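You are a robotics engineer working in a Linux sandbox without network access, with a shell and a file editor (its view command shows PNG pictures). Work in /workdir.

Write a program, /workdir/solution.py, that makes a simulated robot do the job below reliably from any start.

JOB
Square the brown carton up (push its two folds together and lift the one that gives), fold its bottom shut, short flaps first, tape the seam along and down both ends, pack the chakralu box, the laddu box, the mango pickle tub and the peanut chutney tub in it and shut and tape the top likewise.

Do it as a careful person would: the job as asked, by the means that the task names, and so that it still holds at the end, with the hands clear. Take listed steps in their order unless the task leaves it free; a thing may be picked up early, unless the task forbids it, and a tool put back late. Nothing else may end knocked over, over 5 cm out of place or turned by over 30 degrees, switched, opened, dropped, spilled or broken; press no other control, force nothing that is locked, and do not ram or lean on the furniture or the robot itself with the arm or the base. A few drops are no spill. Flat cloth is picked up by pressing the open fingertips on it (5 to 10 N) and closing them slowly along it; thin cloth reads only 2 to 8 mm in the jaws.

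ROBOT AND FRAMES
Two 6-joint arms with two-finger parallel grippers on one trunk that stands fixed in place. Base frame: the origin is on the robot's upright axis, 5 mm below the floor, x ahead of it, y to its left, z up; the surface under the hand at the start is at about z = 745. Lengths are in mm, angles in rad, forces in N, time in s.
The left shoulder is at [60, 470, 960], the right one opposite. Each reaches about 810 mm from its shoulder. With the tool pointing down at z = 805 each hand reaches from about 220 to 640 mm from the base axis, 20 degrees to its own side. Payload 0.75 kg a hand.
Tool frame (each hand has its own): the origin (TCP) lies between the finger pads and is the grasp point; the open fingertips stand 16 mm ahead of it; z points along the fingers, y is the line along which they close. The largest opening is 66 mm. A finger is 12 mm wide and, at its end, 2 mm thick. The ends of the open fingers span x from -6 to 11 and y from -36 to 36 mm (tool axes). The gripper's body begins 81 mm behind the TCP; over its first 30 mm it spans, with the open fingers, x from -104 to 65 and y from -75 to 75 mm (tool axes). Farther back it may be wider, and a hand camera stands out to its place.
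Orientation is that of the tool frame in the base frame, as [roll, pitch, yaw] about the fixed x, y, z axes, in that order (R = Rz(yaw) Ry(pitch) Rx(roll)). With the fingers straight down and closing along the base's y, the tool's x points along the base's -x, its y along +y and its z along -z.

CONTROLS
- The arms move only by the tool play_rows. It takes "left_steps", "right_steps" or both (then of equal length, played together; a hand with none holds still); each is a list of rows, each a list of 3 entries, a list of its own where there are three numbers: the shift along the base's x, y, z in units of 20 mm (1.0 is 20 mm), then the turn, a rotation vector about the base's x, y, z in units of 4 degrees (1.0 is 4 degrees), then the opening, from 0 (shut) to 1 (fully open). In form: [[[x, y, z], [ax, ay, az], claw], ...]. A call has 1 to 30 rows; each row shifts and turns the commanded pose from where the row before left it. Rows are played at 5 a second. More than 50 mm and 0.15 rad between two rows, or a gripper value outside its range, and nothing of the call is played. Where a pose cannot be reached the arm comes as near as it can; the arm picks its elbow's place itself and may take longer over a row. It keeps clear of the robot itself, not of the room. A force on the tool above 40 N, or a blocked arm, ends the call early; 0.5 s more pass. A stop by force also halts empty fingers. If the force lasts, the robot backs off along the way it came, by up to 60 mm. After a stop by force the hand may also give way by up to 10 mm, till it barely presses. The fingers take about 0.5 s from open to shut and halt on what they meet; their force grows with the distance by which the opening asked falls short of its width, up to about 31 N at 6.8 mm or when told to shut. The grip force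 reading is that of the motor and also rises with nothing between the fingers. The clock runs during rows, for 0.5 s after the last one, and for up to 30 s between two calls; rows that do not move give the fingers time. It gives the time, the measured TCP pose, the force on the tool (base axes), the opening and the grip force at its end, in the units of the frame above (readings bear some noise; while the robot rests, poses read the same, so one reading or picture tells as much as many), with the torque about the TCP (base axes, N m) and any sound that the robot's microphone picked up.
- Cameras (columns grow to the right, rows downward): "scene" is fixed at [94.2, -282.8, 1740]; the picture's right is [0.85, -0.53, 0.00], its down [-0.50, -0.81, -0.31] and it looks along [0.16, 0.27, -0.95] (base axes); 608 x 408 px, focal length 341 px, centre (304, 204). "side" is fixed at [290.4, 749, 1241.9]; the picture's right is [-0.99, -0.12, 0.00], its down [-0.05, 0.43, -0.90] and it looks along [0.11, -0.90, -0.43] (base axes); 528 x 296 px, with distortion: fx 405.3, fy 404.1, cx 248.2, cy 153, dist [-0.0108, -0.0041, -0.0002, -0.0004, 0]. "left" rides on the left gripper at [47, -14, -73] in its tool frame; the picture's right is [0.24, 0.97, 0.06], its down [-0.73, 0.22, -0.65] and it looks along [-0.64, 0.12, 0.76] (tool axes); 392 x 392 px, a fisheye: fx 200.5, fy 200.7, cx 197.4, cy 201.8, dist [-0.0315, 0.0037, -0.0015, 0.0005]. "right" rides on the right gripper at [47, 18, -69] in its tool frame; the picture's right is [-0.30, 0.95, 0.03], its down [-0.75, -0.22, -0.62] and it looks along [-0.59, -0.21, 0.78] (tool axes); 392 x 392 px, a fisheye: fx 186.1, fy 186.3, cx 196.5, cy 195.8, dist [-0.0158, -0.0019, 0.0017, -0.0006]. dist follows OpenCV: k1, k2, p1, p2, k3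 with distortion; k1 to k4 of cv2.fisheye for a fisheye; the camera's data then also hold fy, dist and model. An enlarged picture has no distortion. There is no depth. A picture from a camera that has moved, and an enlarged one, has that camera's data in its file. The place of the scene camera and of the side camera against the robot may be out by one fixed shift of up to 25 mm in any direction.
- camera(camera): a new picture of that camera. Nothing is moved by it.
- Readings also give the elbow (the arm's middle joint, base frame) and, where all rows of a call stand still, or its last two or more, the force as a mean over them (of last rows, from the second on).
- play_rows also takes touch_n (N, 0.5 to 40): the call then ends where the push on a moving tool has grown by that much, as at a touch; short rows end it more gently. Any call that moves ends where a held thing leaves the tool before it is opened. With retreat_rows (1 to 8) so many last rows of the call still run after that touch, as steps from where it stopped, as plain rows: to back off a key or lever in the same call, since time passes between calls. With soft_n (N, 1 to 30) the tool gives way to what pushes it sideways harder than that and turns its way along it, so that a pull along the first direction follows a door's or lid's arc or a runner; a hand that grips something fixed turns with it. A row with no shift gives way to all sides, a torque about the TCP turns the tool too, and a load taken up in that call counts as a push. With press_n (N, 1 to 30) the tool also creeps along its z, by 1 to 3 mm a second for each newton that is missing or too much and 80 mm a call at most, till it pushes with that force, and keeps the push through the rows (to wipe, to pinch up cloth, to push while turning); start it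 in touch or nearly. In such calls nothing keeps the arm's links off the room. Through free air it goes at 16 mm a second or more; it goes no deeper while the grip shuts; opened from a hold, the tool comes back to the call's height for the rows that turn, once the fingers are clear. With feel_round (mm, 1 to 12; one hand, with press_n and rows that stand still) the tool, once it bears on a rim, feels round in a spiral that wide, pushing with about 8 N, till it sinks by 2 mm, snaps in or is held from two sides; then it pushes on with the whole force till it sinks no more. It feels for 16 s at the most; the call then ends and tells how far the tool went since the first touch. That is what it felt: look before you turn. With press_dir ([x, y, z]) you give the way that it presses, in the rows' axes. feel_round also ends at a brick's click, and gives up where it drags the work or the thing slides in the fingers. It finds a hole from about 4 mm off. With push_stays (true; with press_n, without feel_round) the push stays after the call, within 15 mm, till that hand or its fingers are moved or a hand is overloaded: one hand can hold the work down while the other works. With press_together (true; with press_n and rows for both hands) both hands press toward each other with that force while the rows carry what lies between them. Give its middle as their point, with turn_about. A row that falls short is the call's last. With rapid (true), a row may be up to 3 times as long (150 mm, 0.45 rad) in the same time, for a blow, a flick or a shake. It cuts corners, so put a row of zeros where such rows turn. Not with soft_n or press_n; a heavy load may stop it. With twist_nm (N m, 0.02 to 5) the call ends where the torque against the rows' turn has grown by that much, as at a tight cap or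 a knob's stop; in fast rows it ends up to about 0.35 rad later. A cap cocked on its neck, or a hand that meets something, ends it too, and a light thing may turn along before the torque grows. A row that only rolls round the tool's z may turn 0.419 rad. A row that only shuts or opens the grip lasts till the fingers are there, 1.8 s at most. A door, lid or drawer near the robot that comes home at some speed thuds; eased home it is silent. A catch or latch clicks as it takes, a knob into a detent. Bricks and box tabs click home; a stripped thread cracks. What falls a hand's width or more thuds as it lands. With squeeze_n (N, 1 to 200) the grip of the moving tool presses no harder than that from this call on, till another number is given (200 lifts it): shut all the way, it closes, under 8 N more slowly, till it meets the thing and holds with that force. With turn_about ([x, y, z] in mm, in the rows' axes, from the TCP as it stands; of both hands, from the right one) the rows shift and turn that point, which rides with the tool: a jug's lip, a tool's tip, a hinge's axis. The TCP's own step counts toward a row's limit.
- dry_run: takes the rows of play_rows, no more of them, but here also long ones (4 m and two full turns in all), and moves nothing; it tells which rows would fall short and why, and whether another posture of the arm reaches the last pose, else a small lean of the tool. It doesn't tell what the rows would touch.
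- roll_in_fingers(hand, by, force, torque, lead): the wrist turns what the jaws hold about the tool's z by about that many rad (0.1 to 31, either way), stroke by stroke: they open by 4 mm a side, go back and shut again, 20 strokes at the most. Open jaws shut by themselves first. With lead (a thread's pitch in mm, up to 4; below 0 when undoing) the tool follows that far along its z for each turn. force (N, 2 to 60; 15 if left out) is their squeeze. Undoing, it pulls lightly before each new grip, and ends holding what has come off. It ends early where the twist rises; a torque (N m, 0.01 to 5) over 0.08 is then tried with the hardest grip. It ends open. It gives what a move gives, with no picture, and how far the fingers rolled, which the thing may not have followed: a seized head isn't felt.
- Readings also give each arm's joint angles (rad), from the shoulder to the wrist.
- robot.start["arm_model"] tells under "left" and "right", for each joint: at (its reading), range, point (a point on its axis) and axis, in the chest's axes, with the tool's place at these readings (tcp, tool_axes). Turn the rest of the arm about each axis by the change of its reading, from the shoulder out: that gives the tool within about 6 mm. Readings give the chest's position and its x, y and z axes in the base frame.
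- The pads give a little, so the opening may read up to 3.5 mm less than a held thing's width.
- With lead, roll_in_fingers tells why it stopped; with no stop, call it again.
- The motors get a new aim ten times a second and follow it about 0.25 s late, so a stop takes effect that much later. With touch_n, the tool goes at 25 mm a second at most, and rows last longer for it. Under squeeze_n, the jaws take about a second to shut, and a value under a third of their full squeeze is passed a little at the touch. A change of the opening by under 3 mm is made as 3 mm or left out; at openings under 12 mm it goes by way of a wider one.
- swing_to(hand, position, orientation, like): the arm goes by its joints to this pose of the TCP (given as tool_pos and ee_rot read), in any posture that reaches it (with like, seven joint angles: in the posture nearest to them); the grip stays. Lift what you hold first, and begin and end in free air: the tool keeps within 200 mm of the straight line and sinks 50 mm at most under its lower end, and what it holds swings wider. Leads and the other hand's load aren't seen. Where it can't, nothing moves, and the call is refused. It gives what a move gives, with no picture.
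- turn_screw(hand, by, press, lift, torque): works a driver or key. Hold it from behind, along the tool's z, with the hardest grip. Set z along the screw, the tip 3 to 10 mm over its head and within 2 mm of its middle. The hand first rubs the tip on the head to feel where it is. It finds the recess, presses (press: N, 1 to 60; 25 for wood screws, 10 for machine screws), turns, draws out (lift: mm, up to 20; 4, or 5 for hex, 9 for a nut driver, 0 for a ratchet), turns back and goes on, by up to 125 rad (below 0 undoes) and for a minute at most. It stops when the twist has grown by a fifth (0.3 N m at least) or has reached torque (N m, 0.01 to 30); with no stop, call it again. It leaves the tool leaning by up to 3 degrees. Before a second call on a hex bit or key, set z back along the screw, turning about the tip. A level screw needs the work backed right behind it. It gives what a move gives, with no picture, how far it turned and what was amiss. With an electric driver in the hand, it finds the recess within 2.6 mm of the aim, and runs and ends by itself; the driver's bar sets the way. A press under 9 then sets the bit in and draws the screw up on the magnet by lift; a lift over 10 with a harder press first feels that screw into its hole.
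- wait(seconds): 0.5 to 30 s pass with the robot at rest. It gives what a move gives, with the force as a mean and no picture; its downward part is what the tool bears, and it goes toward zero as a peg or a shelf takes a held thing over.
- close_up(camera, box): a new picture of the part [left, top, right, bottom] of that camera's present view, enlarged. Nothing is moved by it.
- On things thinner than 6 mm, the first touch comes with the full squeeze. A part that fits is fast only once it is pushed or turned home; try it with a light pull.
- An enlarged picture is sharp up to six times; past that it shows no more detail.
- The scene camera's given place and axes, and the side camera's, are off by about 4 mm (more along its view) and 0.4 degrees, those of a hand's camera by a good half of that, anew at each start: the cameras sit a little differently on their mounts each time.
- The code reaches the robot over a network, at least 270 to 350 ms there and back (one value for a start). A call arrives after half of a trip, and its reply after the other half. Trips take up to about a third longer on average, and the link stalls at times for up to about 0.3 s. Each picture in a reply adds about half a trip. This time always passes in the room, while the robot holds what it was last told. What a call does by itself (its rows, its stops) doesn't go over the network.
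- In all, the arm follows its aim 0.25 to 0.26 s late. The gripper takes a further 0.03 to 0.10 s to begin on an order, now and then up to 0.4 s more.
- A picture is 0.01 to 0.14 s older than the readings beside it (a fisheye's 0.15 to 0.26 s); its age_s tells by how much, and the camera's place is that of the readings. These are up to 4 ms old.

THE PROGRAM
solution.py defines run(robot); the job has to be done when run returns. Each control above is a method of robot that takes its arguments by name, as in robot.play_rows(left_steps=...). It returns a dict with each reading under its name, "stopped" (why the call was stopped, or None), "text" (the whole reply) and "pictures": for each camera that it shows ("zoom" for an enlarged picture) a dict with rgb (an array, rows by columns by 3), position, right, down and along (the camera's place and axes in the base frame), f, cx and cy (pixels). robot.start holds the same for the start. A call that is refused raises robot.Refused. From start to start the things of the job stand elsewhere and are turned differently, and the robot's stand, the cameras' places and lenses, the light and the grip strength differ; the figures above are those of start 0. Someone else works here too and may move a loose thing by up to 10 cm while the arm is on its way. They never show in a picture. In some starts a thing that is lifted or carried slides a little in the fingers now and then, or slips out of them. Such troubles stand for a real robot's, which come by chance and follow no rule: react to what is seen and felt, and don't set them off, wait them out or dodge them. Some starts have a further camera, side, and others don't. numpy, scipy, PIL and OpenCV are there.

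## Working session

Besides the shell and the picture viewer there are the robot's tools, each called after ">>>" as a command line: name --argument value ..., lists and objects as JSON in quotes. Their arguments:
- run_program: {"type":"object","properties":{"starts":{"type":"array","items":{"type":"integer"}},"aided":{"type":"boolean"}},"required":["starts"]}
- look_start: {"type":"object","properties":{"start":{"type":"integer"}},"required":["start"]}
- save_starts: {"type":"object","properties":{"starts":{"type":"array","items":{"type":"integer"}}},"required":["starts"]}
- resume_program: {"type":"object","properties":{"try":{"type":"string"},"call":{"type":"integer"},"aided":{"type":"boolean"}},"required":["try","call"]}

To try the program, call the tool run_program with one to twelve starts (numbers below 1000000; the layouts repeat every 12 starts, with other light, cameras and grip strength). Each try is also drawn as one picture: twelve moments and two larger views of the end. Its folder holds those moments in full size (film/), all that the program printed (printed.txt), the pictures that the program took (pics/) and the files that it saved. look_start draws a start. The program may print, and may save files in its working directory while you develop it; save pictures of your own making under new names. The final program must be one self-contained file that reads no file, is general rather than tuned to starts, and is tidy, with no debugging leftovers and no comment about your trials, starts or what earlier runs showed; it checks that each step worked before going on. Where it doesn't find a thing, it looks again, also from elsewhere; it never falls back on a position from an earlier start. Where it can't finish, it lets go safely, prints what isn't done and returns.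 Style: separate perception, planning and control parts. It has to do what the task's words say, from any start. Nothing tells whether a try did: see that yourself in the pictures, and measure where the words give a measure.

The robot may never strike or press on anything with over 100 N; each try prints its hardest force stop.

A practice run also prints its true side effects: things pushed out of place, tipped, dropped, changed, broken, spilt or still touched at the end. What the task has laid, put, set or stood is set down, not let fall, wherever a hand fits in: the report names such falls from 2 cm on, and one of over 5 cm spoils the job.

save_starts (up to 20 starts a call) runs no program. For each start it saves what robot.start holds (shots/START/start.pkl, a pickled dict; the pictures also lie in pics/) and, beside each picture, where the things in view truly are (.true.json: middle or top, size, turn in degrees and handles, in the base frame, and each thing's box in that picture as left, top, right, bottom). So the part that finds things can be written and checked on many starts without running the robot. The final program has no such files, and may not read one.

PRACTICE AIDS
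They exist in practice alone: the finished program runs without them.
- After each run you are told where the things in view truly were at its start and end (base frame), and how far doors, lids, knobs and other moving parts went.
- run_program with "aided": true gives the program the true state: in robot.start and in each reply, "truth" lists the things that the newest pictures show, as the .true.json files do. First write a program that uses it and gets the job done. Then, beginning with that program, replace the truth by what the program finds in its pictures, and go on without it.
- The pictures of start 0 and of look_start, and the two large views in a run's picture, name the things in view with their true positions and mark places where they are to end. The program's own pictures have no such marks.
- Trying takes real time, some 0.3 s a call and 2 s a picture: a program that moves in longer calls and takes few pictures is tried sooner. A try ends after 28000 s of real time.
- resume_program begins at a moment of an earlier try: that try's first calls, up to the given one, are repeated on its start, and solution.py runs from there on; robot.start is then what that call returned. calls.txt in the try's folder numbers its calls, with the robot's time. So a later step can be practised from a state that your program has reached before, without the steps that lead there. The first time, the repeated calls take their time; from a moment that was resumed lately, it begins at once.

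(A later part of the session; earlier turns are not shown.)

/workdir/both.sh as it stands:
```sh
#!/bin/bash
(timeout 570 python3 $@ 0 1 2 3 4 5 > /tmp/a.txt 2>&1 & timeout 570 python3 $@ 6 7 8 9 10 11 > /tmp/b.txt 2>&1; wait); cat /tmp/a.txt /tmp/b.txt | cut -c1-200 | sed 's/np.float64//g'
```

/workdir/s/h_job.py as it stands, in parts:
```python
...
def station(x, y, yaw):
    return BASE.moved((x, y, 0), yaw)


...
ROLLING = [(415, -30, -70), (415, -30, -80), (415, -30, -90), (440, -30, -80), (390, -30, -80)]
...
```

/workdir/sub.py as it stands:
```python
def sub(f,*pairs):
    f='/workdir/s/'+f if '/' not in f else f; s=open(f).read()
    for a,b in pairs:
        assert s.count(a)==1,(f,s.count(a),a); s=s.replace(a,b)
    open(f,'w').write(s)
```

```bash
cd /workdir && (nohup sh -c 'for s in 2 3 4; do python3 fm.py $s 0 1 2 3 4 5 6 7 8 9 10 11; done' > /tmp/fm.txt 2>&1 &) ; cat s/a_geo.py; sed -n '1,32p' s/b_models.py; sed -n '/def postures/,$p' s/b_models.py; sed -n '150,$p' s/c_vision.py
```

```text
"""Squares up a carton, shuts and tapes its bottom, packs four goods in it, and shuts and tapes its top.

The parts, in order: geometry, models, perception, planning, control, and the job that ties them together.
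Lengths are in mm and forces in N. Angles are in degrees, but for those of the joints.
"""
import collections
import contextlib
import copy
import itertools
import math

import cv2
import numpy as np
from scipy.optimize import least_squares
from scipy.spatial.transform import Rotation


class Failed(Exception):
    """A step could not be done as planned."""


class NoRoom(Failed):
    """No way to do a step could be planned."""


# ====================================================================== geometry

X, Y, UP = np.eye(3)


def vec(*values):
    return np.array(values, float)


def unit(v):
    v = np.asarray(v, float)
    return v / np.maximum(np.linalg.norm(v, axis=-1, keepdims=True), 1e-12)


def sin(angle):
    return math.sin(math.radians(angle))


def cos(angle):
    return math.cos(math.radians(angle))


def wrap(angle, period=360):
    return (angle + period / 2) % period - period / 2


def from_rotvec(w):
    return cv2.Rodrigues(np.asarray(w, float))[0]


def rotvec(axes):
    return Rotation.from_matrix(axes).as_rotvec()


def rot(axis, angle):
    return from_rotvec(unit(axis) * math.radians(angle))


def tool_axes(pointing, closing):
    z = unit(pointing)
    y = unit(np.asarray(closing, float) - z * np.dot(z, closing))
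    return np.column_stack([np.cross(y, z), y, z])


class Frame:
    """A place with three axes."""

    def __init__(self, origin, axes):
        self.origin, self.axes = np.asarray(origin, float), np.asarray(axes, float)

    @property
    def yaw(self):
        return math.degrees(math.atan2(self.axes[1, 0], self.axes[0, 0]))

    def point(self, local):
        return self.origin + np.asarray(local, float) @ self.axes.T

    def local(self, point):
        return (point - self.origin) @ self.axes

    def but(self, **changes):
        """A copy that differs in these attributes."""
        other = copy.copy(self)
        other.__dict__.update(changes)
        return other

    def moved(self, shift, turn=0.0):
        return self.but(origin=self.origin + shift, axes=rot(UP, turn) @ self.axes)

    def near(self, other, distance, turn):
        return math.dist(self.origin[:2], other.origin[:2]) <= distance and abs(wrap(self.yaw - other.yaw)) <= turn

    def towards(self, other, strides):
        """The frames after each of so many strides on the straight way to the other one, with that one's attributes."""
        shift, turn = (other.origin - self.origin) / strides, rotvec(other.axes @ self.axes.T) / strides
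        return [other.but(origin=self.origin + shift * k, axes=from_rotvec(turn * k) @ self.axes) for k in range(1, strides + 1)]

    def strides(self, other, distance, turn):
        """How many strides of at most this distance and turn lead to the other frame."""
        angle = math.degrees(math.acos(np.clip((np.sum(self.axes * other.axes) - 1) / 2, -1, 1)))
        return max(1, math.ceil(max(math.dist(self.origin, other.origin) / distance, angle / turn) - 0.01))

    def outer(self, frame):
        """A frame that is given in this one, told from outside."""
        return frame.but(origin=self.point(frame.origin), axes=self.axes @ frame.axes)

    def inner(self, frame):
        """An outside frame, told in this one."""
        return frame.but(origin=self.local(frame.origin), axes=self.axes.T @ frame.axes)


BASE = Frame(np.zeros(3), np.eye(3))


class Boxes:
    """A solid made of boxes, each given by its centre, axes and half sizes."""

    def __init__(self, boxes):
        self.centres, self.axes, self.halves = (np.array(column, float) for column in zip(*boxes))

    def __iter__(self):
        return zip(self.centres, self.axes, self.halves)

    def placed(self, frame):
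        return Boxes(zip(frame.point(self.centres), frame.axes @ self.axes, self.halves))

    def lowest(self):
        return (self.centres[:, 2] - (np.abs(self.axes[:, 2]) * self.halves).sum(1)).min()

    def turned_in(self, vectors):
        """The vectors in the axes of each box."""
        return (vectors @ self.axes.transpose(1, 0, 2).reshape(3, -1)).reshape(vectors.shape[:-1] + self.halves.shape)

    def distance(self, points):
        """Signed distance from each point to the solid."""
        d = np.abs(self.turned_in(points) - np.einsum('bi,bij->bj', self.centres, self.axes)) - self.halves
        return (np.linalg.norm(np.maximum(d, 0), axis=-1) + np.minimum(d.max(-1), 0)).min(-1)

    def hit(self, origin, rays):
        """The multiple of each ray at which it first meets the solid; infinite where it misses."""
        start = np.einsum('bi,bij->bj', origin - self.centres, self.axes)
        rays = self.turned_in(rays) + 1e-12
        a, b = (-self.halves - start) / rays, (self.halves - start) / rays
        near, far = np.minimum(a, b).max(-1), np.maximum(a, b).min(-1)
        return np.where((near <= far) & (far > 0), near, np.inf).min(-1)

    def marks(self, step):
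        """Marks along all edges: rows of the box's number, the edge's axis and the place in half sizes."""
        marks = []
        for number, half in enumerate(self.halves):
            for axis in range(3):
                count = int(2 * half[axis] / step + 0.25)
                marks += [(number, axis, *corner[:axis], (2 * k + 1) / count - 1, *corner[axis:])
                          for k in range(count) for corner in itertools.product((-1, 1), repeat=2)]
        return np.array(marks)

    def at(self, marks):
        """The places of the marks."""
        number = marks[:, 0].astype(int)
        return self.centres[number] + np.einsum('nij,nj->ni', self.axes[number], marks[:, 2:] * self.halves[number])


def block(centre, half, yaw=0.0):
    return [(centre, rot(UP, yaw), half)]


def cylinder(centre, radius, half_height, count=8):
    """An upright cylinder as boxes that cross at its axis."""
    half = radius * 0.993, radius * math.tan(math.pi / 2 / count), half_height
    return [(centre, rot(UP, 180 * k / count), half) for k in range(count)]
# ======================================================================== models

LENGTH, WIDTH, CARD, FLAP, SLOT = 220.0, 150.0, 3.6, 76.0, 3.0
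LONG_HINGE, SHORT_HINGE = 50.5, 46.5
END, SIDE = LENGTH / 2 + CARD, WIDTH / 2 + CARD
NEAR, RIGHT, FAR, LEFT = range(4)
OPENING, TABLE = 66.0, 745.0


class Pose(Frame):
    """A place of a tool with the opening of its jaws, from 0 to 1. Its push is a point of the tool and a force that acts there."""
    TIP = vec(2.5, 0, 16)

    def __init__(self, origin, axes, grip):
        super().__init__(origin, axes)
        self.grip, self.push = grip, None


class Thing(Frame):
    """Something on the table. Its shape is the part that has its colour; its grain is the size of that part's details.
    A search has to try turns of it in steps, over its period, and also paler shades, as a sheen or blurred print washes a colour out."""
    colour, shade, grain, step, period, spread = None, 1.0, 5.0, 5, 360, (6, 6, 4)
    RESTS, SHADES = [np.eye(3)], (1.0, 0.5)

    def shape(self):
        raise NotImplementedError

    def solid(self):
        return self.shape()

    def is_told_by(self, marks):
        """Whether these marks of its outline are enough to tell how it lies."""
    def postures(self, tool):
        """The joint angles that put the tool there, with the wrist bent either way."""
        w = (tool.origin - tool.axes[:, 2] * self.HAND - self.shoulder) @ self.base
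        c = (w @ w - self.UPPER ** 2 - self.FORE ** 2) / (2 * self.UPPER * self.FORE)
        if abs(c) > 1:
            return []
        bend = math.acos(c)
        lean = math.atan2(math.hypot(w[0], w[1]), w[2]) - math.atan2(self.FORE * math.sin(bend), self.UPPER + self.FORE * c)
        first = math.atan2(w[1], w[0]), lean - self.CRANK, bend + self.CRANK
        m = (self.base @ self.turns(2, first[0]) @ self.turns(1, lean + bend)).T @ tool.axes
        tilt = math.acos(min(1.0, max(-1.0, m[2, 2])))
        wrists = [(math.atan2(s * m[1, 2], s * m[0, 2]), s * tilt, math.atan2(s * m[2, 1], -s * m[2, 0])) for s in (1, -1)]
        return [vec(*first, *wrist) * self.signs - self.offsets for wrist in wrists]

    def posture(self, tool, near):
        """Of the postures, the one that is next to the given one; None if the tool cannot get there."""
        return min((near + wrap(q - near, 2 * math.pi) for q in self.postures(tool)), key=lambda q: np.abs(q - near).sum(), default=None)

    def margin(self, q):
        return min((q - self.LOW).min(), (self.HIGH - q).min())

    def balls(self, q, width, cargo=()):
        """The arm and what it carries as balls: postures x balls x (place, radius)."""
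        fingers = ((12, 0, 5, 1.5, 3.5), (3, -3, 8, 3.5, 5), (-10, -6, 10, 6.5, 7), (-26, -9, 12, 10, 10.5), (-46, -14, 16, 14, 14.5), (-66, -14, 16, 14, 14.5))
        hand = [(x, side * (width / 2 + y), z, r) for z, *xs, y, r in fingers for x in xs for side in (-1, 1)]
        hand += [(x, y, -87, 16) for x in (-14, 14) for y in (-61, -37, -12, 12, 37, 61)]
        hand += [(x, y, z, 17) for x, z in ((-97, -112), (-76, -121)) for y in (-8, 8)]
        hand += [(50, -16 * self.side, -77, 16), (-48, 0, -125, 18), (0, 0, -120, 33), (0, 0, -155, 35), (0, 0, -195, 35)]
        elbow, wrist = self.links(np.atleast_2d(q))[:2]
        arm = [wrist + (elbow - wrist) * t for t in np.linspace(0.12, 1, 7)] + [elbow + (self.shoulder - elbow) * t for t in (0.2, 0.4)]
        return np.concatenate([self.carried(q, np.array(hand + list(cargo))), np.insert(np.stack(arm, 1), 3, 40.0, axis=2)], 1)

    def carried(self, q, balls):
        """Where balls that are told in the tool's frame are in each of the postures."""
        place, axes = self.links(np.atleast_2d(q))[2::3]
        return np.insert(place[:, None] + balls[:, :3] @ axes.transpose(0, 2, 1), 3, balls[:, 3], axis=2)
            misfit = np.concatenate(misfits(values)) * 5 / radius
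            return np.r_[np.sign(misfit) * np.sqrt(np.log1p(misfit ** 2)), values]

        x = least_squares(residuals, x, method='lm', ftol=1e-4, max_nfev=12 * (len(x) + 1)).x
        thing, views = build(x * spread)
    return x * spread, np.array([((np.abs(misfit) < 2).sum(), found.sought) for misfit, found in zip(misfits(x), edges)])


class Calibration:
    """How an arm and its camera truly stand against what is read: offsets of the joints, of the base and of the camera."""
    SPREAD = (0.4, 0.5, 0.5, 1.5, 1.5, 3.5) + (3, 3, 3, 0.25, 0.25) + (3, 3, 3, 0.25, 0.25, 0.25)

    def __init__(self, side, mount, values=(0,) * len(SPREAD)):
        self.mount, self.lens = mount, nudged(mount, values[11:])
        self.arm = Arm(side, values[:6], values[6:9], values[9:11])

    def camera(self, joints):
        return self.arm.tool(joints).outer(self.lens)


def nudged(frame, values):
    """The frame, shifted by the first three of the values and turned by the others."""
    return frame.but(origin=frame.origin + values[:3], axes=from_rotvec(np.radians(values[3:])) @ frame.axes)


def seen_from(view, camera):
    """A hand's view, with the camera and the fingers before it put elsewhere."""
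    balls = np.column_stack([camera.point(view.local(view.balls[:, :3])), view.balls[:, 3]])
    return view.but(origin=camera.origin, axes=camera.axes, balls=balls)


def calibrate(carton, scene, shots):
    """From views of the flat carton: its place, the scene camera's offsets and each arm's calibration.
    The shots are a list of (joint readings, view) for each calibration that is to be made."""
    spreads = [[15, 15, 15, 3], [15] * 3 + [0.4] * 3] + [Calibration.SPREAD] * len(shots)

    def unpack(x):
        place, offsets, *values = np.split(x, np.cumsum([len(spread) for spread in spreads[:-1]]))
        return carton.moved(place[:3], place[3]), offsets, [Calibration(old.arm.side, old.mount, own) for old, own in zip(shots, values)]

    def build(x):
        thing, offsets, arms = unpack(x)
        return thing, [nudged(scene, offsets)] + [seen_from(view, arm.camera(joints))
                                                  for arm, own in zip(arms, shots.values()) for joints, view in own]

    x, counts = fit(build, np.concatenate(spreads), radii=(35, 22, 12, 6, 3))
    return unpack(x), counts
```

```bash
cd /workdir && tail -60 /tmp/fm.txt | cut -c1-200; grep -n "ROLLING" s/*.py; cat b.sh; wc -l s/*.py
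```

```text
s/h_job.py:298:                self.carry([(station(*place), roll, lift) for lift in (14, 48) for place in ROLLING for roll in rolls])
s/h_job.py:317:ROLLING = [(415, -30, -70), (415, -30, -80), (415, -30, -90), (440, -30, -80), (390, -30, -80)]
#!/bin/bash
# b.sh final | b.sh [STOP [RUN CALL]] : builds solution.py (dev build: logs, stop before the step named STOP or at the first 'fail', resume state)
cd /workdir; python3 - "$@" <<'P'
import sys,glob,base64
a=sys.argv[1:]; s='\n\n'.join(open(f).read() for f in sorted(glob.glob('s/[a-h]_*.py')))
if a[:1]!=['final']:
    s+='\n\n'+open('s/z_dev.py').read()
    if a and a[0]: s+='STOP = %r\n'%a[0]
    if len(a)>1: s+='STATE = %r\n'%base64.b64encode(open(glob.glob(f'runs/{a[1]}*/state_{a[2]}.pkl')[0],'rb').read()).decode()
compile(s,'solution.py','exec'); open('solution.py','w').write(s); print(len(s.split('\n')),'lines')
P
   175 s/a_geo.py
   290 s/b_models.py
   196 s/c_vision.py
   120 s/d_eyes.py
   236 s/e_room.py
   213 s/f_strokes.py
   200 s/g_control.py
   603 s/h_job.py
   156 s/z_dev.py
  2189 total
```

```bash
cd /workdir && ps aux | grep -c "fm.py"; ls -la /tmp/fm.txt; sed -n 1,330p s/h_job.py
```

```text
3
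-rw-r--r-- 1 agent agent 0 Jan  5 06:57 /tmp/fm.txt
# =========================================================================== job

def station(x, y, yaw):
    return BASE.moved((x, y, 0), yaw)


def best_of(plan, cases):
    """The ways that plan gives for the first of the cases that is good enough, or else for the best one."""
    best, best_merit, failure = None, -np.inf, NoRoom('there is no free place')
    for case in cases:
        try:
            ways = plan(*case)
        except NoRoom as error:
            failure = error
            continue
        merit = min(way.merit for way in ways)
        if merit > best_merit:
            best, best_merit = ways, merit
        if merit > 10:
            break
    if best is None:
        raise failure
    return best


class Worker:
    """What the steps of the job have in common: looking for things, getting at them, and moving them."""
    MIDDLE, TAPING, ASIDE = station(421, -110, -57.5), station(410, -176, -51.5), station(407, 40, -82)

    def __init__(self, robot):
        self.rig = Rig(robot)
        self.room, (self.left, self.right) = self.rig.room, self.rig.hands
        self.eyes, self.things = Eyes(robot, self.room), self.room.things
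        self.load, self.gun_home, self.gun_place, self.outcomes = None, None, None, []

    @property
    def carton(self):
        return self.things['carton']

    def nearest_hand(self, point):
        return min(self.rig.hands, key=lambda hand: math.dist(point, hand.arm.shoulder))

    def views_from(self, hand, postures):
        """The joint readings and the hand camera's view in each of the postures."""
        views = []
        for posture in postures:
            self.rig.travel(hand, posture, 1.0)
            self.rig.wait()
            views.append((hand.joints, self.eyes.from_hand(hand)))
        self.rig.park(hand)
        return views

    def seek(self, name, *guesses):
        """Finds a thing: where it is guessed to be, else anywhere in the scene camera's view, else with the hands' cameras."""
        if isinstance(guesses[0], Gun):
            guesses = [resting for guess in guesses for resting in guess.restings(self.room.table)]
        if self.eyes.find(name, *guesses):
            return
        self.rig.park(*(hand for hand in self.rig.hands if not hand.held))
        if self.eyes.scan(name, guesses, self.eyes.tiles()) and self.eyes.find(name, self.things[name]):
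            return
        if 'carton' in self.things and self.carton.encloses(guesses[0]) and self.things.get(name) is guesses[0]:
            return  # it was let go in the carton, whose walls hide it
        for middle in [guesses[0].origin] + self.eyes.TILES:
            hand = next((self.rig.hands[hand is self.left] for hand in self.rig.hands if hand.held), self.nearest_hand(middle))
            with self.room.wary():
                views = self.views_from(hand, self.room.viewpoints(hand, middle, 2, distances=(330, 400)))
            if self.eyes.scan(name, guesses, [(middle, view) for _, view in views]):
                return
        raise Failed(f'the {name} is nowhere to be seen')

    def find_carton(self):
        """Sees which of the outcomes the last handling of the carton has had."""
        self.seek('carton', *self.outcomes or [self.carton])
        self.outcomes = []

    def has_moved(self, name, before):
        """Finds a thing again. If someone has moved the gun from its place, it belongs where they left it."""
        self.seek(name, before)
        moved = not self.things[name].near(before, 8, 4)
        if moved and isinstance(before, Gun) and before.near(self.gun_home, 20, 10):
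            self.gun_home = self.things[name]
        return moved

    def look_round(self):
        """Finds again whatever seems to have moved, and tells whether anything has."""
        return any([self.has_moved(name, self.things[name]) for name in self.eyes.moved_things()])

    def approach(self, plan):
        """Takes the hands to the beginning of the ways that plan gives. What is in the way is set aside first."""
        for _ in range(6):
            ways = plan()
            blockers = sorted(name for way in ways for name in way.blockers)
            if blockers:
                try:
                    self.set_aside(blockers[0], ways)
                except NoRoom:
                    with self.room.leaving(blockers[0]):
                        return self.approach(plan)
                continue
            self.rig.begin(ways)
            if not self.look_round():
                self.rig.begin(ways)  # the hands may have made way for the look
                return ways
        raise Failed('the way could not be cleared')

    def hover(self, name, plan):
        """Takes a hand to just above a thing, by a way that is told in the thing's frame, and sees that it is still there."""
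        def in_place():
            self.rig.wait()
            return self.eyes.locate(name, [(self.eyes.from_hand(way.hand), way.frame)], 20, 9, sure=0.35) and self.things[name].near(way.frame, 10, 6)

        for _ in range(3):
            way, = self.approach(plan)
            if in_place():
                way.frame = self.things[name]
                self.rig.arrive([way], 'over', 50, within=1.5)
                if in_place():
                    return way
                self.rig.perform([way], 'ready', 60)
            self.rig.park()
            self.has_moved(name, way.frame)
        raise Failed(f'the {name} was not seen under the hand')

    def grasp(self, name, plan):
        """Shuts a hand on a thing and lifts it."""
        way = self.hover(name, plan)
        hand, thing = way.hand, way.frame
        self.rig.perform([way], 'reach', 40)
        if hand.tool.origin[2] > hand.goal.origin[2] + 8:
            raise Failed(f'the fingers did not get down beside the {name}')
        del self.things[name]
        self.load, hand.held, hand.weight = (name, way), way.poses('reach')[0].inner(thing), 0.0
        self.rig.jaws(hand, 0.0, squeeze_n=thing.SQUEEZE)
        self.rig.wait()
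        if hand.has_lost_hold:
            raise Failed(f'the jaws missed the {name}')
        hand.weight = 0.6 * thing.WEIGHT * way.lifts
        self.rig.perform([way], 'lift', 55, 20)
        hand.weight /= 0.6
        return way

    def release(self):
        """Opens the jaws that hold the load, and takes it to rest where it is."""
        name, way = self.load
        hand = way.hand
        thing = hand.tool.outer(hand.held)
        self.things[name] = thing.restings(self.room.table + 2 * CARD * self.carton.encloses(thing))[0]
        self.load, hand.held = None, None
        self.rig.jaws(hand, way.poses('ready')[0].grip)
        self.rig.jaws(hand, hand.grip, squeeze_n=200)

    def put_back(self):
        """Sets the load down where it was taken from."""
        name, way = self.load
        hand, poses = way.hand, way.poses('lift')
        strides = [hand.goal.strides(pose, 25, 10) for pose in poses]
        if min(strides) > 1:
            self.rig.travel(hand, hand.arm.posture(poses[-1], way.path[-1]))
        else:
            poses = poses[:1 + strides.index(1)]
        hand.weight *= 0.6
        self.rig.trace({hand: poses[::-1]}, 55, 20)
        self.release()
        self.rig.perform([way], 'ready', 60)
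        self.rig.park()
        self.seek(name, self.things[name])

    def withdraw(self):
        """After a failure: frees the hands, puts back what they hold, and parks them."""
        name = self.load and self.load[0]
        for hand in self.rig.hands:
            thing = hand.held and hand.tool.outer(hand.held)
            if thing and (hand.has_lost_hold or thing.lies_flat and thing.solid().lowest() < self.room.table + 12):
                self.release()
        for hand in self.rig.hands:
            self.rig.back_off(hand)
        self.rig.park(*(hand for hand in self.rig.hands if not hand.held))
        if self.load:
            self.put_back()
        elif name:
            self.seek(name, self.things[name])

    def move(self, name, plan):
        """Grasps a loose thing, takes it along the way that plan gives, and sees where it has got to."""
        with self.room.leaving(name):
            way = self.grasp(name, plan)
        self.rig.perform([way], 'carry', 60)
        self.release()
        self.rig.perform([way], 'leave', 60)
        self.rig.park()
        self.seek(name, self.things[name], way.frame)

    def lay_gun_flat(self):
        """Takes a gun that has slipped back to where it was taken from, if it can. If it lies on its face, it is stood up first."""
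        def plan(goal):
            gun = self.things['tape gun']
            up, on_nose = gun.axes[2], gun.axes[2, 0] < -0.5
            turn = wrap(goal.yaw - gun.yaw - 50 * on_nose)
            if up[2] < -0.5:
                choices = [goal], [vec(-70, -17, 0)], (72, -72), (turn, 0), [0]
            else:
                top = vec(-120, -17, 0) if on_nose else Gun.ROLL + 34 * up - 2 * UP
                choices = [goal], [top], [math.copysign(55, -up[1])], (turn, turn - math.copysign(360, turn)), (0, 55)
            return [self.room.choose(self.nearest_hand(gun.origin), gun, laying_the_gun_down, [gun], [self.room.table], *choices, (0, 0.4, -0.4), (1, -1),
                                     touching=['tape gun'], takes=gun)]

        for _ in range(4):
            fallen, place = self.things['tape gun'], self.gun_place
            if fallen.lies_flat:
                return
            nearby = place.moved((fallen.origin - place.origin) * (1, 1, 0), fallen.yaw - place.yaw)
            goals = [(goal,) for about, turns in ((place, (0, -30, -60)), (nearby, (0, -45, 45)))
                     for goal in itertools.islice(self.free_places('tape gun', turns, about), 0, 300, 7)]
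            self.move('tape gun', lambda: best_of(plan, goals))
        raise Failed('the tape gun could not be laid flat')

    def shift(self, name, goals):
        """Moves a loose thing to the first of the goals that suits. Goods are lifted a little; the gun is drawn over the table."""
        def plan(goal):
            thing = self.things[name]
            lift, hand = 55 * isinstance(thing, Good), self.nearest_hand(thing.origin)
            return [self.room.choose(hand, thing, shifting, [thing.inner(goal)], [lift], grasps_of(thing, (0, 26, -20)), touching=[name], takes=thing)]

        self.move(name, lambda: best_of(plan, [(goal,) for goal in goals]))

    def make_handy(self, name, plan, carton):
        """Shifts a thing if it lies awkwardly for the way that plan gives for it, with the carton standing so."""
        def handy(thing):
            try:
                way, = plan(thing)
            except NoRoom:
                return False
            way.hemmed(Room.gaps(way.swept, {'carton': carton.solid()}))
            return way.ease > 0.1 and way.gap > 3

        if not handy(self.things[name]):
            self.shift(name, list(itertools.islice(filter(handy, self.free_places(name, (0, 15, -15, 30, -30))), 6)))

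    def take(self, name, plan, place):
        """Brings the carton to a station and grasps a thing. If what is in the way cannot be set aside, the thing is drawn away from it."""
        self.with_room(name, lambda: self.make_handy(name, plan, self.carton.but(origin=place.origin, axes=place.axes).rested(self.room.table)))
        self.bring(place)
        with contextlib.suppress(NoRoom):
            self.make_handy(name, plan, self.carton)
        with contextlib.suppress(NoRoom):
            return self.grasp(name, lambda: plan(self.things[name]))
        with self.room.leaving(*self.room.loose):
            self.make_handy(name, plan, self.carton)
            return self.grasp(name, lambda: plan(self.things[name]))

    def free_places(self, name, turns=(0,), about=None):
        """Places to which a loose thing may go, nearest first. It comes no nearer to the table's edge than is known to be safe."""
        thing, solids = about or self.things[name], self.room.solids(name, 'table').values()
        places = (thing.moved(rot(UP, azimuth) @ X * distance, turn) for distance in range(0, 310, 30) for turn in turns
                  for azimuth in range(0, 360, 30 if distance else 360))
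        return (place for place in places if place.origin[0] > min(thing.origin[0] - 1, 360)
                and min(solid.distance(place.rim()).min() for solid in solids) > (35 if about or isinstance(thing, Good) else 15))

    def set_aside(self, name, ways):
        if self.load:
            raise NoRoom(f'the {name} is in the way')
        swept = np.vstack([way.swept for way in ways])
        self.rig.park()
        places = (place for place in self.free_places(name) if (place.solid().distance(swept[:, :3]) - swept[:, 3]).min() > 20
                  and np.linalg.norm((place.rim() - self.MIDDLE.origin)[:, :2], axis=1).min() > 240)
        self.shift(name, list(itertools.islice(places, 24)))

    def carry(self, goals):
        """Takes the carton between both hands to the first of the goals that suits.
        A goal is a station, a roll about the carton's length, and a lift."""
        def plan(goal, roll, lift):
            stages = moving_carton(self.carton, goal, roll, lift)
            sweeps = np.insert(np.vstack([stage.rim() for stage in stages[2:]]), 3, 2.0, axis=1)
            pairs, ways = (0, 180, -20, 160, 20, 200, -40, 140, 40, 220)[:10 if roll else 2], []
            for hand in (self.right, self.left):
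                leans = (0.24,) if roll else (0.8, 1.2) if hand is self.right and self.carton.flaps.any() else (0.24, 0.3)
                ways.append(self.room.choose(hand, BASE, clasping, [stages], [-hand.side], [27 if roll else 41], pairs, leans, (0.2, 0.0), sweeps=sweeps))
            ways[0].stages = stages
            return ways

        ways = self.approach(lambda: best_of(plan, goals))
        first, *_, last = ways[0].stages
        self.outcomes = [last, first.but(origin=last.origin, axes=rot(UP, last.yaw - first.yaw) @ first.axes).rested(self.room.table), first]
        self.rig.perform(ways, 'press', 30)
        self.rig.perform(ways, 'carry', 40, 18)
        self.things['carton'] = last
        self.rig.perform(ways, 'leave', 30)
        self.find_carton()
        self.rig.park()

    def bring(self, goal):
        """Has the carton stand at a station, with the end that is to be worked on uppermost."""
        aim = goal
        for moves in range(7):
            if self.carton.roll:
                rolls = (-90, 90) if abs(self.carton.roll) == 180 else (-self.carton.roll,)
                self.carry([(station(*place), roll, lift) for lift in (14, 48) for place in ROLLING for roll in rolls])
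            elif goal is None or self.carton.near(goal, max(8, 5 + 2 * moves), 2.5):
                return
            else:
                self.carry([(aim, 0, 0), (goal, 0, 0)])
                aim = goal.moved(np.clip(aim.origin - self.carton.origin, -7, 7))  # the soft arms fall short
        raise Failed('the carton could not be brought to its place')

    def with_room(self, name, action):
        """Does something with a thing. If there is no room for that, the carton is moved away from the thing."""
        try:
            action()
        except NoRoom:
            if self.carton.skew < 78:
                raise
            self.bring(max(self.ASIDE, self.TAPING, key=lambda place: math.dist(place.origin, self.things[name].origin)))
            action()


ROLLING = [(415, -30, -70), (415, -30, -80), (415, -30, -90), (440, -30, -80), (390, -30, -80)]


class Job(Worker):
    """The steps of the job. Each of them checks its result, and is tried anew if it fails."""
    TRIES = 8

    def __init__(self, robot):
        super().__init__(robot)
        self.tried, self.packed = 0, []
        self.todo = [('find the carton and calibrate the arms', self.calibrate), ('find the other things', self.survey),
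                     ('square the carton up', self.square), *self.shutting('bottom'), ('turn the carton over', self.turn_over),
                     *((f'pack the {name}', self.pack, name) for name in GOODS), *self.shutting('top'), ('put the tape gun back', self.tidy)]
```

```bash
cd /workdir && python3 - <<'P'
import sys; sys.path.insert(0,'/workdir')
from sub import sub
sub('h_job.py',
 ("\n\nROLLING = [(415, -30, -70), (415, -30, -80), (415, -30, -90), (440, -30, -80), (390, -30, -80)]\n", ""),
 ("station(407, 40, -82)\n", "station(407, 40, -82)\n    ROLLING = [station(x, -30, yaw) for x, yaw in ((415, -70), (415, -80), (415, -90), (440, -80), (390, -80))]\n"),
 ("(station(*place), roll, lift) for lift in (14, 48) for place in ROLLING for roll in rolls", "(place, roll, lift) for lift in (14, 48) for place in self.ROLLING for roll in rolls"))
P
sed -n 305,603p s/h_job.py
```

```text
        raise Failed('the carton could not be brought to its place')

    def with_room(self, name, action):
        """Does something with a thing. If there is no room for that, the carton is moved away from the thing."""
        try:
            action()
        except NoRoom:
            if self.carton.skew < 78:
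                raise
            self.bring(max(self.ASIDE, self.TAPING, key=lambda place: math.dist(place.origin, self.things[name].origin)))
            action()


class Job(Worker):
    """The steps of the job. Each of them checks its result, and is tried anew if it fails."""
    TRIES = 8

    def __init__(self, robot):
        super().__init__(robot)
        self.tried, self.packed = 0, []
        self.todo = [('find the carton and calibrate the arms', self.calibrate), ('find the other things', self.survey),
                     ('square the carton up', self.square), *self.shutting('bottom'), ('turn the carton over', self.turn_over),
                     *((f'pack the {name}', self.pack, name) for name in GOODS), *self.shutting('top'), ('put the tape gun back', self.tidy)]

    def shutting(self, end):
        return [(f"fold the {end}'s short flaps", self.fold_short_flaps), (f"fold the {end}'s far flap", self.fold_far_flap),
                (f"fold the {end}'s near flap", self.fold_near_flap), (f'tape the {end}', self.tape)]

    def do(self):
        while self.todo and self.attempt(*self.todo[0]):
            self.todo.pop(0)
        if self.todo:
            self.attempt('let go', self.withdraw)
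        print('Not done: ' + '; '.join(step[0] for step in self.todo) + '.' if self.todo else 'The carton is packed and taped.')

    def attempt(self, title, step, *arguments):
        for self.tried in range(self.TRIES):
            try:
                if self.tried:
                    self.recover()
                step(*arguments)
                return True
            except Failed as failure:
                print(f'Trying to {title}: {failure}.')
        return False

    def recover(self):
        self.withdraw()
        if self.gun_home:
            self.find_carton()
            self.look_round()
            self.with_room('tape gun', self.lay_gun_flat)

    def calibrate(self):
        """Finds the flat carton, and from both hands' views of it how the arms, the cameras and the table truly stand."""
        for hand in self.rig.hands:
            self.rig.swing(hand, hand.aim)
        self.rig.park()
        self.eyes.find_leaflet(TABLE)
        flat = Carton((410, -40, 0), rot(UP, -90) @ rot(X, 90), Carton.FLAT)
        self.seek('carton', *(flat.rested(TABLE + rise) for rise in (0, -13, 13, -26, 26)))
        shots = {hand.calibration: self.views_from(hand, self.room.viewpoints(hand, self.carton.origin, 14)) for hand in self.rig.hands}
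        (carton, offsets, calibrations), counts = calibrate(self.carton, self.eyes.around([self.carton], 40), shots)
        if counts[:, 0].sum() < 0.85 * counts[:, 1].sum():
            raise Failed('the views of the carton do not agree')
        self.things['carton'], self.eyes.offsets, self.room.table = carton, offsets, carton.solid().lowest()
        self.left.calibration, self.right.calibration = calibrations

    def survey(self):
        self.eyes.find_leaflet(self.room.table)
        tiles = self.eyes.tiles()
        for name, thing in {'tape gun': Gun(BASE.origin, BASE.axes), **GOODS}.items():
            guess = self.MIDDLE.outer(thing).rested(self.room.table)
            self.seek(name, self.things[name] if self.eyes.scan(name, [guess], tiles) else guess)
        self.gun_home = self.gun_place = self.things['tape gun']

    def square(self):
        def plan(slant, v, drift):
            wall = station(*self.carton.point(-WIDTH / 2 * vec(cos(self.carton.skew), sin(self.carton.skew), 0))[:2], self.carton.yaw).moved(UP * self.room.table)
            rise = (0, -1.2, 1.5)[self.tried % 3]
            return [self.room.choose(hand, wall, squaring, [-hand.side], [self.carton.skew], [slant], [v], [drift], [rise], (-1, 1),
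                                     touching=('carton', 'table')) for hand in self.rig.hands]

        def tip(way):
            return way.frame.local(way.hand.tool.point(Pose.TIP))

        def span():
            return math.dist(*map(tip, ways))

        def standing(skew):
            fold = ways[0].phases['raise'][-1].point(Pose.TIP)[0]
            return ways[0].frame.outer(self.carton.but(origin=X * (fold + END + WIDTH / 2 * cos(skew)), axes=rot(X, 90), skew=skew)).rested(self.room.table)

        rig = self.rig
        if self.carton.skew > 78:
            return
        cases = list(itertools.product((13, 44), (-15, 15, -40, 40), (30, 0, 60, -20)))
        ways = self.approach(lambda: best_of(plan, cases))
        self.outcomes = [standing(skew) for skew in (88, 78, 98, 66, 54, 42, 30, 15, Carton.FLAT)]
        rig.perform(ways, 'lower', 30)
        rig.feel({way.hand: -1.5 * UP for way in ways})
        for way in ways:
            way.frame = way.frame.moved(UP * tip(way)[2])
        rig.perform(ways, 'hover', 40)
        rig.arrive(ways, 'level', 20, within=0.6)
        rig.feel({way.hand: 1.5 * way.hand.side * way.frame.axes[:, 0] for way in ways})
        for way in ways:
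            way.frame = way.frame.moved(way.frame.axes[:, 0] * (tip(way) - way.phases['squeeze'][0].point(Pose.TIP))[0])
        rig.perform(ways, 'squeeze', 20)
        if self.carton.skew < 25 and span() < LENGTH + WIDTH - 35:
            raise Failed('a fingertip slid off its fold')
        rig.perform(ways, 'lift', 40)
        if self.carton.skew < 25 and span() > LENGTH + WIDTH - 6:
            rig.trace({way.hand: way.poses('ready', 'hover', 'level', 'squeeze', 'lift')[::-1] for way in ways}, 40)
            raise Failed('the folds did not part')
        rig.perform(ways, 'raise', 40)
        rig.perform(ways, 'hold', 40)
        self.things['carton'] = standing(88)
        rig.perform(ways, 'step up', 100)
        rig.perform(ways, 'lean on', 30)
        if self.left.tool.origin[2] < self.left.goal.origin[2] + 3:
            raise Failed('the fingertips slid off the raised fold')
        rig.perform(ways, 'bend', 25)
        rig.wait(2)
        rig.perform(ways, 'leave', 30)
        rig.park()
        self.find_carton()
        if self.carton.skew < 78:
            raise Failed('the carton has sprung back')

    def check_flaps(self, flaps, expected, least):
        self.outcomes = [self.carton.folded(flaps, expected), self.carton]
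        self.things['carton'] = self.outcomes[0]
        self.rig.park()
        self.find_carton()
        angles = self.eyes.flap_angles(*flaps)
        if min(angles) < least:
            self.things['carton'] = self.carton.folded(flaps, angles)
            raise Failed('a flap has sprung back')
        self.things['carton'] = self.carton.folded(flaps, expected)

    def fold_short_flaps(self):
        """Folds both short flaps right in, and holds them there till they have lost their spring."""
        self.bring(self.MIDDLE)
        ways = self.approach(lambda: [self.room.choose(hand, self.carton, folding_a_short_flap, [-hand.side], (1, -1), (0, 0.15, -0.15, 0.3, -0.3))
                                      for hand in self.rig.hands])
        self.rig.perform(ways, 'fold', 30)
        self.rig.wait(25)
        self.rig.perform(ways, 'leave', 30)
        self.check_flaps([LEFT, RIGHT], 80, least=68)

    def fold_far_flap(self):
        rig = self.rig
        self.bring(self.MIDDLE)
        push, wedge = self.approach(lambda: [self.room.choose(self.left, self.carton, folding_the_far_flap, (1, -1), (0, -0.15, -0.3)),
                                             self.room.choose(self.right, self.carton, wedging_the_short_flaps)])
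        rig.perform([wedge], 'lower', 50)
        rig.perform([wedge], 'wedge', 15)
        rig.jaws(self.right, 1.0)
        rig.perform([push], 'fold', 12)
        rig.jaws(self.right, 0.4)
        rig.perform([wedge], 'leave', 100)
        rig.wait(15)
        rig.perform([push], 'leave', 40)
        self.check_flaps([FAR], 52, least=40)

    def fold_near_flap(self):
        rig = self.rig
        self.bring(self.MIDDLE)
        push, brace = ways = self.approach(lambda: [self.room.choose(self.right, self.carton, folding_the_near_flap, (1, -1)),
                                                    self.room.choose(self.left, self.carton, bracing_the_far_wall, (1, -1), (-0.45, -0.35))])
        rig.perform(ways, 'touch', 30)
        (stand,), outward, lean = brace.poses('touch'), self.carton.axes[:, 1], 0.0
        for pose in push.poses('fold'):
            lean = np.clip(lean + (self.left.tool.origin - stand.origin) @ outward, -3, 25)  # the soft arm must not yield
            rig.trace({self.right: [pose], self.left: [stand.moved(-lean * outward)]}, 8)
        rig.wait(15)
        rig.perform(ways, 'leave', 30)
        self.check_flaps([NEAR], 52, least=38)

    def tape_wall(self, stops, hardest):
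        """Presses the tape on a wall at one stop after another, till three lengths of it have been heard to come off the roll.
        It is pressed little harder than that takes, as the gun yields in the fingers."""
        def press(force):
            pose = stop.moved(-min(force, 3) * outward).but(push=(stop.push[0], force * outward @ stop.axes))
            rig.trace({self.right: [pose] * 3}, 20, 12)
            return rig.heard.count('rip')

        rig, forces = self.rig, range(3, hardest + 1)
        rig.heard, outward = '', self.carton.axes[:, 0] * np.sign(self.carton.local(stops[0].origin)[0])
        for stop in stops:
            rips = press(0)
            enough = next((force for force in forces if press(force) > rips), None)
            if enough:
                forces = range(enough, min(enough + 2, hardest) + 1)
            if press(0) >= 3:
                return

    def lay_tape(self):
        """Makes one pass with the gun, while the other hand holds the flaps down."""
        def rolling():
            return self.room.choose(self.right, self.carton, taping, [self.right.held], range(12, 31, 3))

        rig, rise = self.rig, UP * (0, 0, -4, 3)[self.tried % 4]
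        _, holder = self.approach(lambda: [rolling(), self.room.choose(self.left, self.carton, holding_the_flaps_down, (1, -1), (-28, -35))])
        rig.perform([holder], 'hold', 30)
        loose, shut = self.carton, self.carton.folded([NEAR, RIGHT, FAR, LEFT], 90)
        if not self.eyes.locate('carton', [(self.eyes.around([shut], 40), shut)], 25, 8, sure=0.42):
            raise Failed('the flaps did not go down')
        self.things['carton'] = self.carton.but(flaps=loose.flaps)
        self.right.held = self.eyes.held_gun(self.right)
        roller = rolling()
        self.tape_wall([stop.moved(rise) for stop in roller.poses('right end')], 7)
        rig.heard = ''
        rig.perform([roller], 'first half', 20, 12)
        if rig.heard.count('rip') < 2:
            raise Failed('no tape was heard to come off the roll')
        self.things['carton'] = self.carton.but(flaps=shut.flaps)
        rig.perform([holder], 'give way', 35)
        rig.perform([roller], 'second half', 20, 12)
        rig.perform([roller], 'corner', 20, 12)
        self.tape_wall([stop.moved(rise) for stop in roller.poses('left end')], 11)
        rig.perform([roller], 'cut', 40, 15)
        rig.perform([holder], 'leave', 80)

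    def is_taped(self):
        if not self.eyes.taped(self.eyes.around([self.carton]), [(u, 0, LONG_HINGE + CARD / 2) for u in range(-102, 103, 6)]):
            return False
        for hand in self.rig.hands:
            end = -hand.side
            postures = self.room.viewpoints(hand, self.carton.point((end * END, 0, 30)), 1, self.carton.yaw + 90 + 90 * end + vec(0, -25, 25), (25, 40), (150, 190))
            for _, view in self.views_from(hand, postures):
                if not self.eyes.taped(view, [(end * END, 0, z) for z in range(1, 45, 3)]):
                    return False
        return True

    def tape(self):
        def lifting(gun):
            shifts = [vec(ahead, across, 0) for ahead in (0, -60, 60, -120) for across in (0, 60, -60)]
            shifts.sort(key=lambda shift: max(abs(gun.point(shift)[1]), Room.SAFE_SPAN) + 0.2 * np.linalg.norm(shift))
            return [self.room.choose(self.right, gun, lifting_the_gun, (1, -1), (0, 30, -30), shifts, touching=['tape gun'], takes=gun)]

        if self.carton.flaps[0].min() == 90 and self.is_taped():
            return
        self.gun_place = self.take('tape gun', lifting, self.TAPING).frame
        self.lay_tape()
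        self.rig.park(self.left)
        self.put_back()
        self.find_carton()
        if not self.is_taped():
            raise Failed('the tape does not run all the way')

    def turn_over(self):
        if self.carton.flaps[0].any():
            self.things['carton'] = self.carton.flipped()
        self.bring(None)

    def put_in(self, name):
        good = self.things[name]
        hand = self.nearest_hand(good.origin)

        def put():
            return best_of(lambda column, row: [self.room.choose(hand, self.carton, putting_in, [good], [hand.side], [column], [row])],
                           free_slots(good, self.packed))

        place = station(407, 80 * hand.side, 4 * hand.side - 90) if good.is_tub else station(403, 37 * hand.side, 10 * hand.side - 90)
        self.take(name, lambda thing: [self.room.choose(hand, thing, picking_up, grasps_of(thing), touching=[name])], place)
        way, = self.approach(put)
        self.rig.perform([way], 'lower', 40)
        self.release()
        self.rig.trace({hand: [pose.but(grip=1.0) for pose in way.poses('lower')[::-1]]}, 60)
        self.rig.park()
        self.find_carton()
        self.seek(name, self.things[name])

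    def pack(self, name):
        if not self.carton.encloses(self.things[name]):
            self.put_in(name)
        if not self.carton.encloses(self.things[name]):
            raise Failed(f'the {name} lies outside the carton')
        self.packed.append(self.carton.inner(self.things.pop(name)))

    def tidy(self):
        """Draws the gun back to where it was, in stages if need be."""
        self.look_round()
        for _ in range(5):
            gun, home = self.things['tape gun'], self.gun_home
            if gun.near(home, 25, 14):
                return
            goals = [home.moved(share * (gun.origin - home.origin), share * wrap(gun.yaw - home.yaw)) for share in (0, 0.25, 0.5, 0.7)]
            self.bring(self.MIDDLE)
            self.shift('tape gun', goals)
        raise Failed('the tape gun is not where it was')


def run(robot):
    Job(robot).do()
```

```bash
cd /workdir && pkill -f fm.py; sleep 1; pkill -f fm.py; ps aux | grep -E "fm.py|both.sh" | head; (timeout 550 ./both.sh fk.py 2>&1 | tail -30 | cut -c1-200)
```

```text
agent    24702  0.0  0.0   4324  2668 ?        S    06:59   0:00 grep -E fm.py|both.sh
   shifted chakralu box [493. 277.] [538. 355.] 0 for square the carton up
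   shifted tape gun [ 550. -310.] [ 670. -310.] 0 for square the carton up
   shifted mango pickle tub [ 349. -254.] [ 499. -514.] 0 for square the carton up
   shifted tape gun [ 670. -310.] [ 550. -310.] 0 for put the tape gun back
    calls 637 robot time 2042 cpu 17
== layout 7
   shifted chakralu box [352. 273.] [397. 351.] 0 for square the carton up
   shifted mango pickle tub [484. 275.] [510. 290.] 0 for pack the mango pickle tub
    calls 609 robot time 2011 cpu 15
== layout 8
   shifted peanut chutney tub [ 447. -258.] [ 447. -378.] 0 for square the carton up
   shifted tape gun [ 678. -332.] [ 704. -347.] 30 for tape the bottom
   shifted tape gun [ 704. -347.] [ 678. -332.] -30 for put the tape gun back
    calls 598 robot time 1942 cpu 50
== layout 9
   shifted chakralu box [312. 256.] [372. 360.] 0 for square the carton up
   shifted tape gun [ 560. -366.] [ 605. -444.] 0 for tape the bottom
   shifted tape gun [ 605. -444.] [ 560. -366.] 0 for put the tape gun back
    calls 594 robot time 1957 cpu 51
== layout 10
   shifted peanut chutney tub [ 430. -307.] [ 534. -367.] 0 for square the carton up
   shifted chakralu box [413. 253.] [413. 313.] 0 for turn the carton over
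    calls 591 robot time 1940 cpu 16
== layout 11
   shifted laddu box [435. 315.] [461. 330.] 0 for square the carton up
   shifted mango pickle tub [ 531. -264.] [ 609. -309.] 0 for square the carton up
   shifted tape gun [ 482. -432.] [ 482. -432.] -15 for tape the bottom
   shifted tape gun [ 482. -432.] [ 512. -432.] 0 for tape the top
   shifted tape gun [ 512. -432.] [ 482. -432.] 15 for put the tape gun back
    calls 643 robot time 2028 cpu 24
```

```bash
cd /workdir && cp -r s old/s_105 && ./b.sh final && python3 -m pyflakes solution.py 2>&1 | head; head -30 solution.py
```

```text
2046 lines
python3.13: No module named pyflakes
"""Squares up a carton, shuts and tapes its bottom, packs four goods in it, and shuts and tapes its top.

The parts, in order: geometry, models, perception, planning, control, and the job that ties them together.
Lengths are in mm and forces in N. Angles are in degrees, but for those of the joints.
"""
import collections
import contextlib
import copy
import itertools
import math

import cv2
import numpy as np
from scipy.optimize import least_squares
from scipy.spatial.transform import Rotation


class Failed(Exception):
    """A step could not be done as planned."""


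class NoRoom(Failed):
    """No way to do a step could be planned."""


# ====================================================================== geometry

X, Y, UP = np.eye(3)
```

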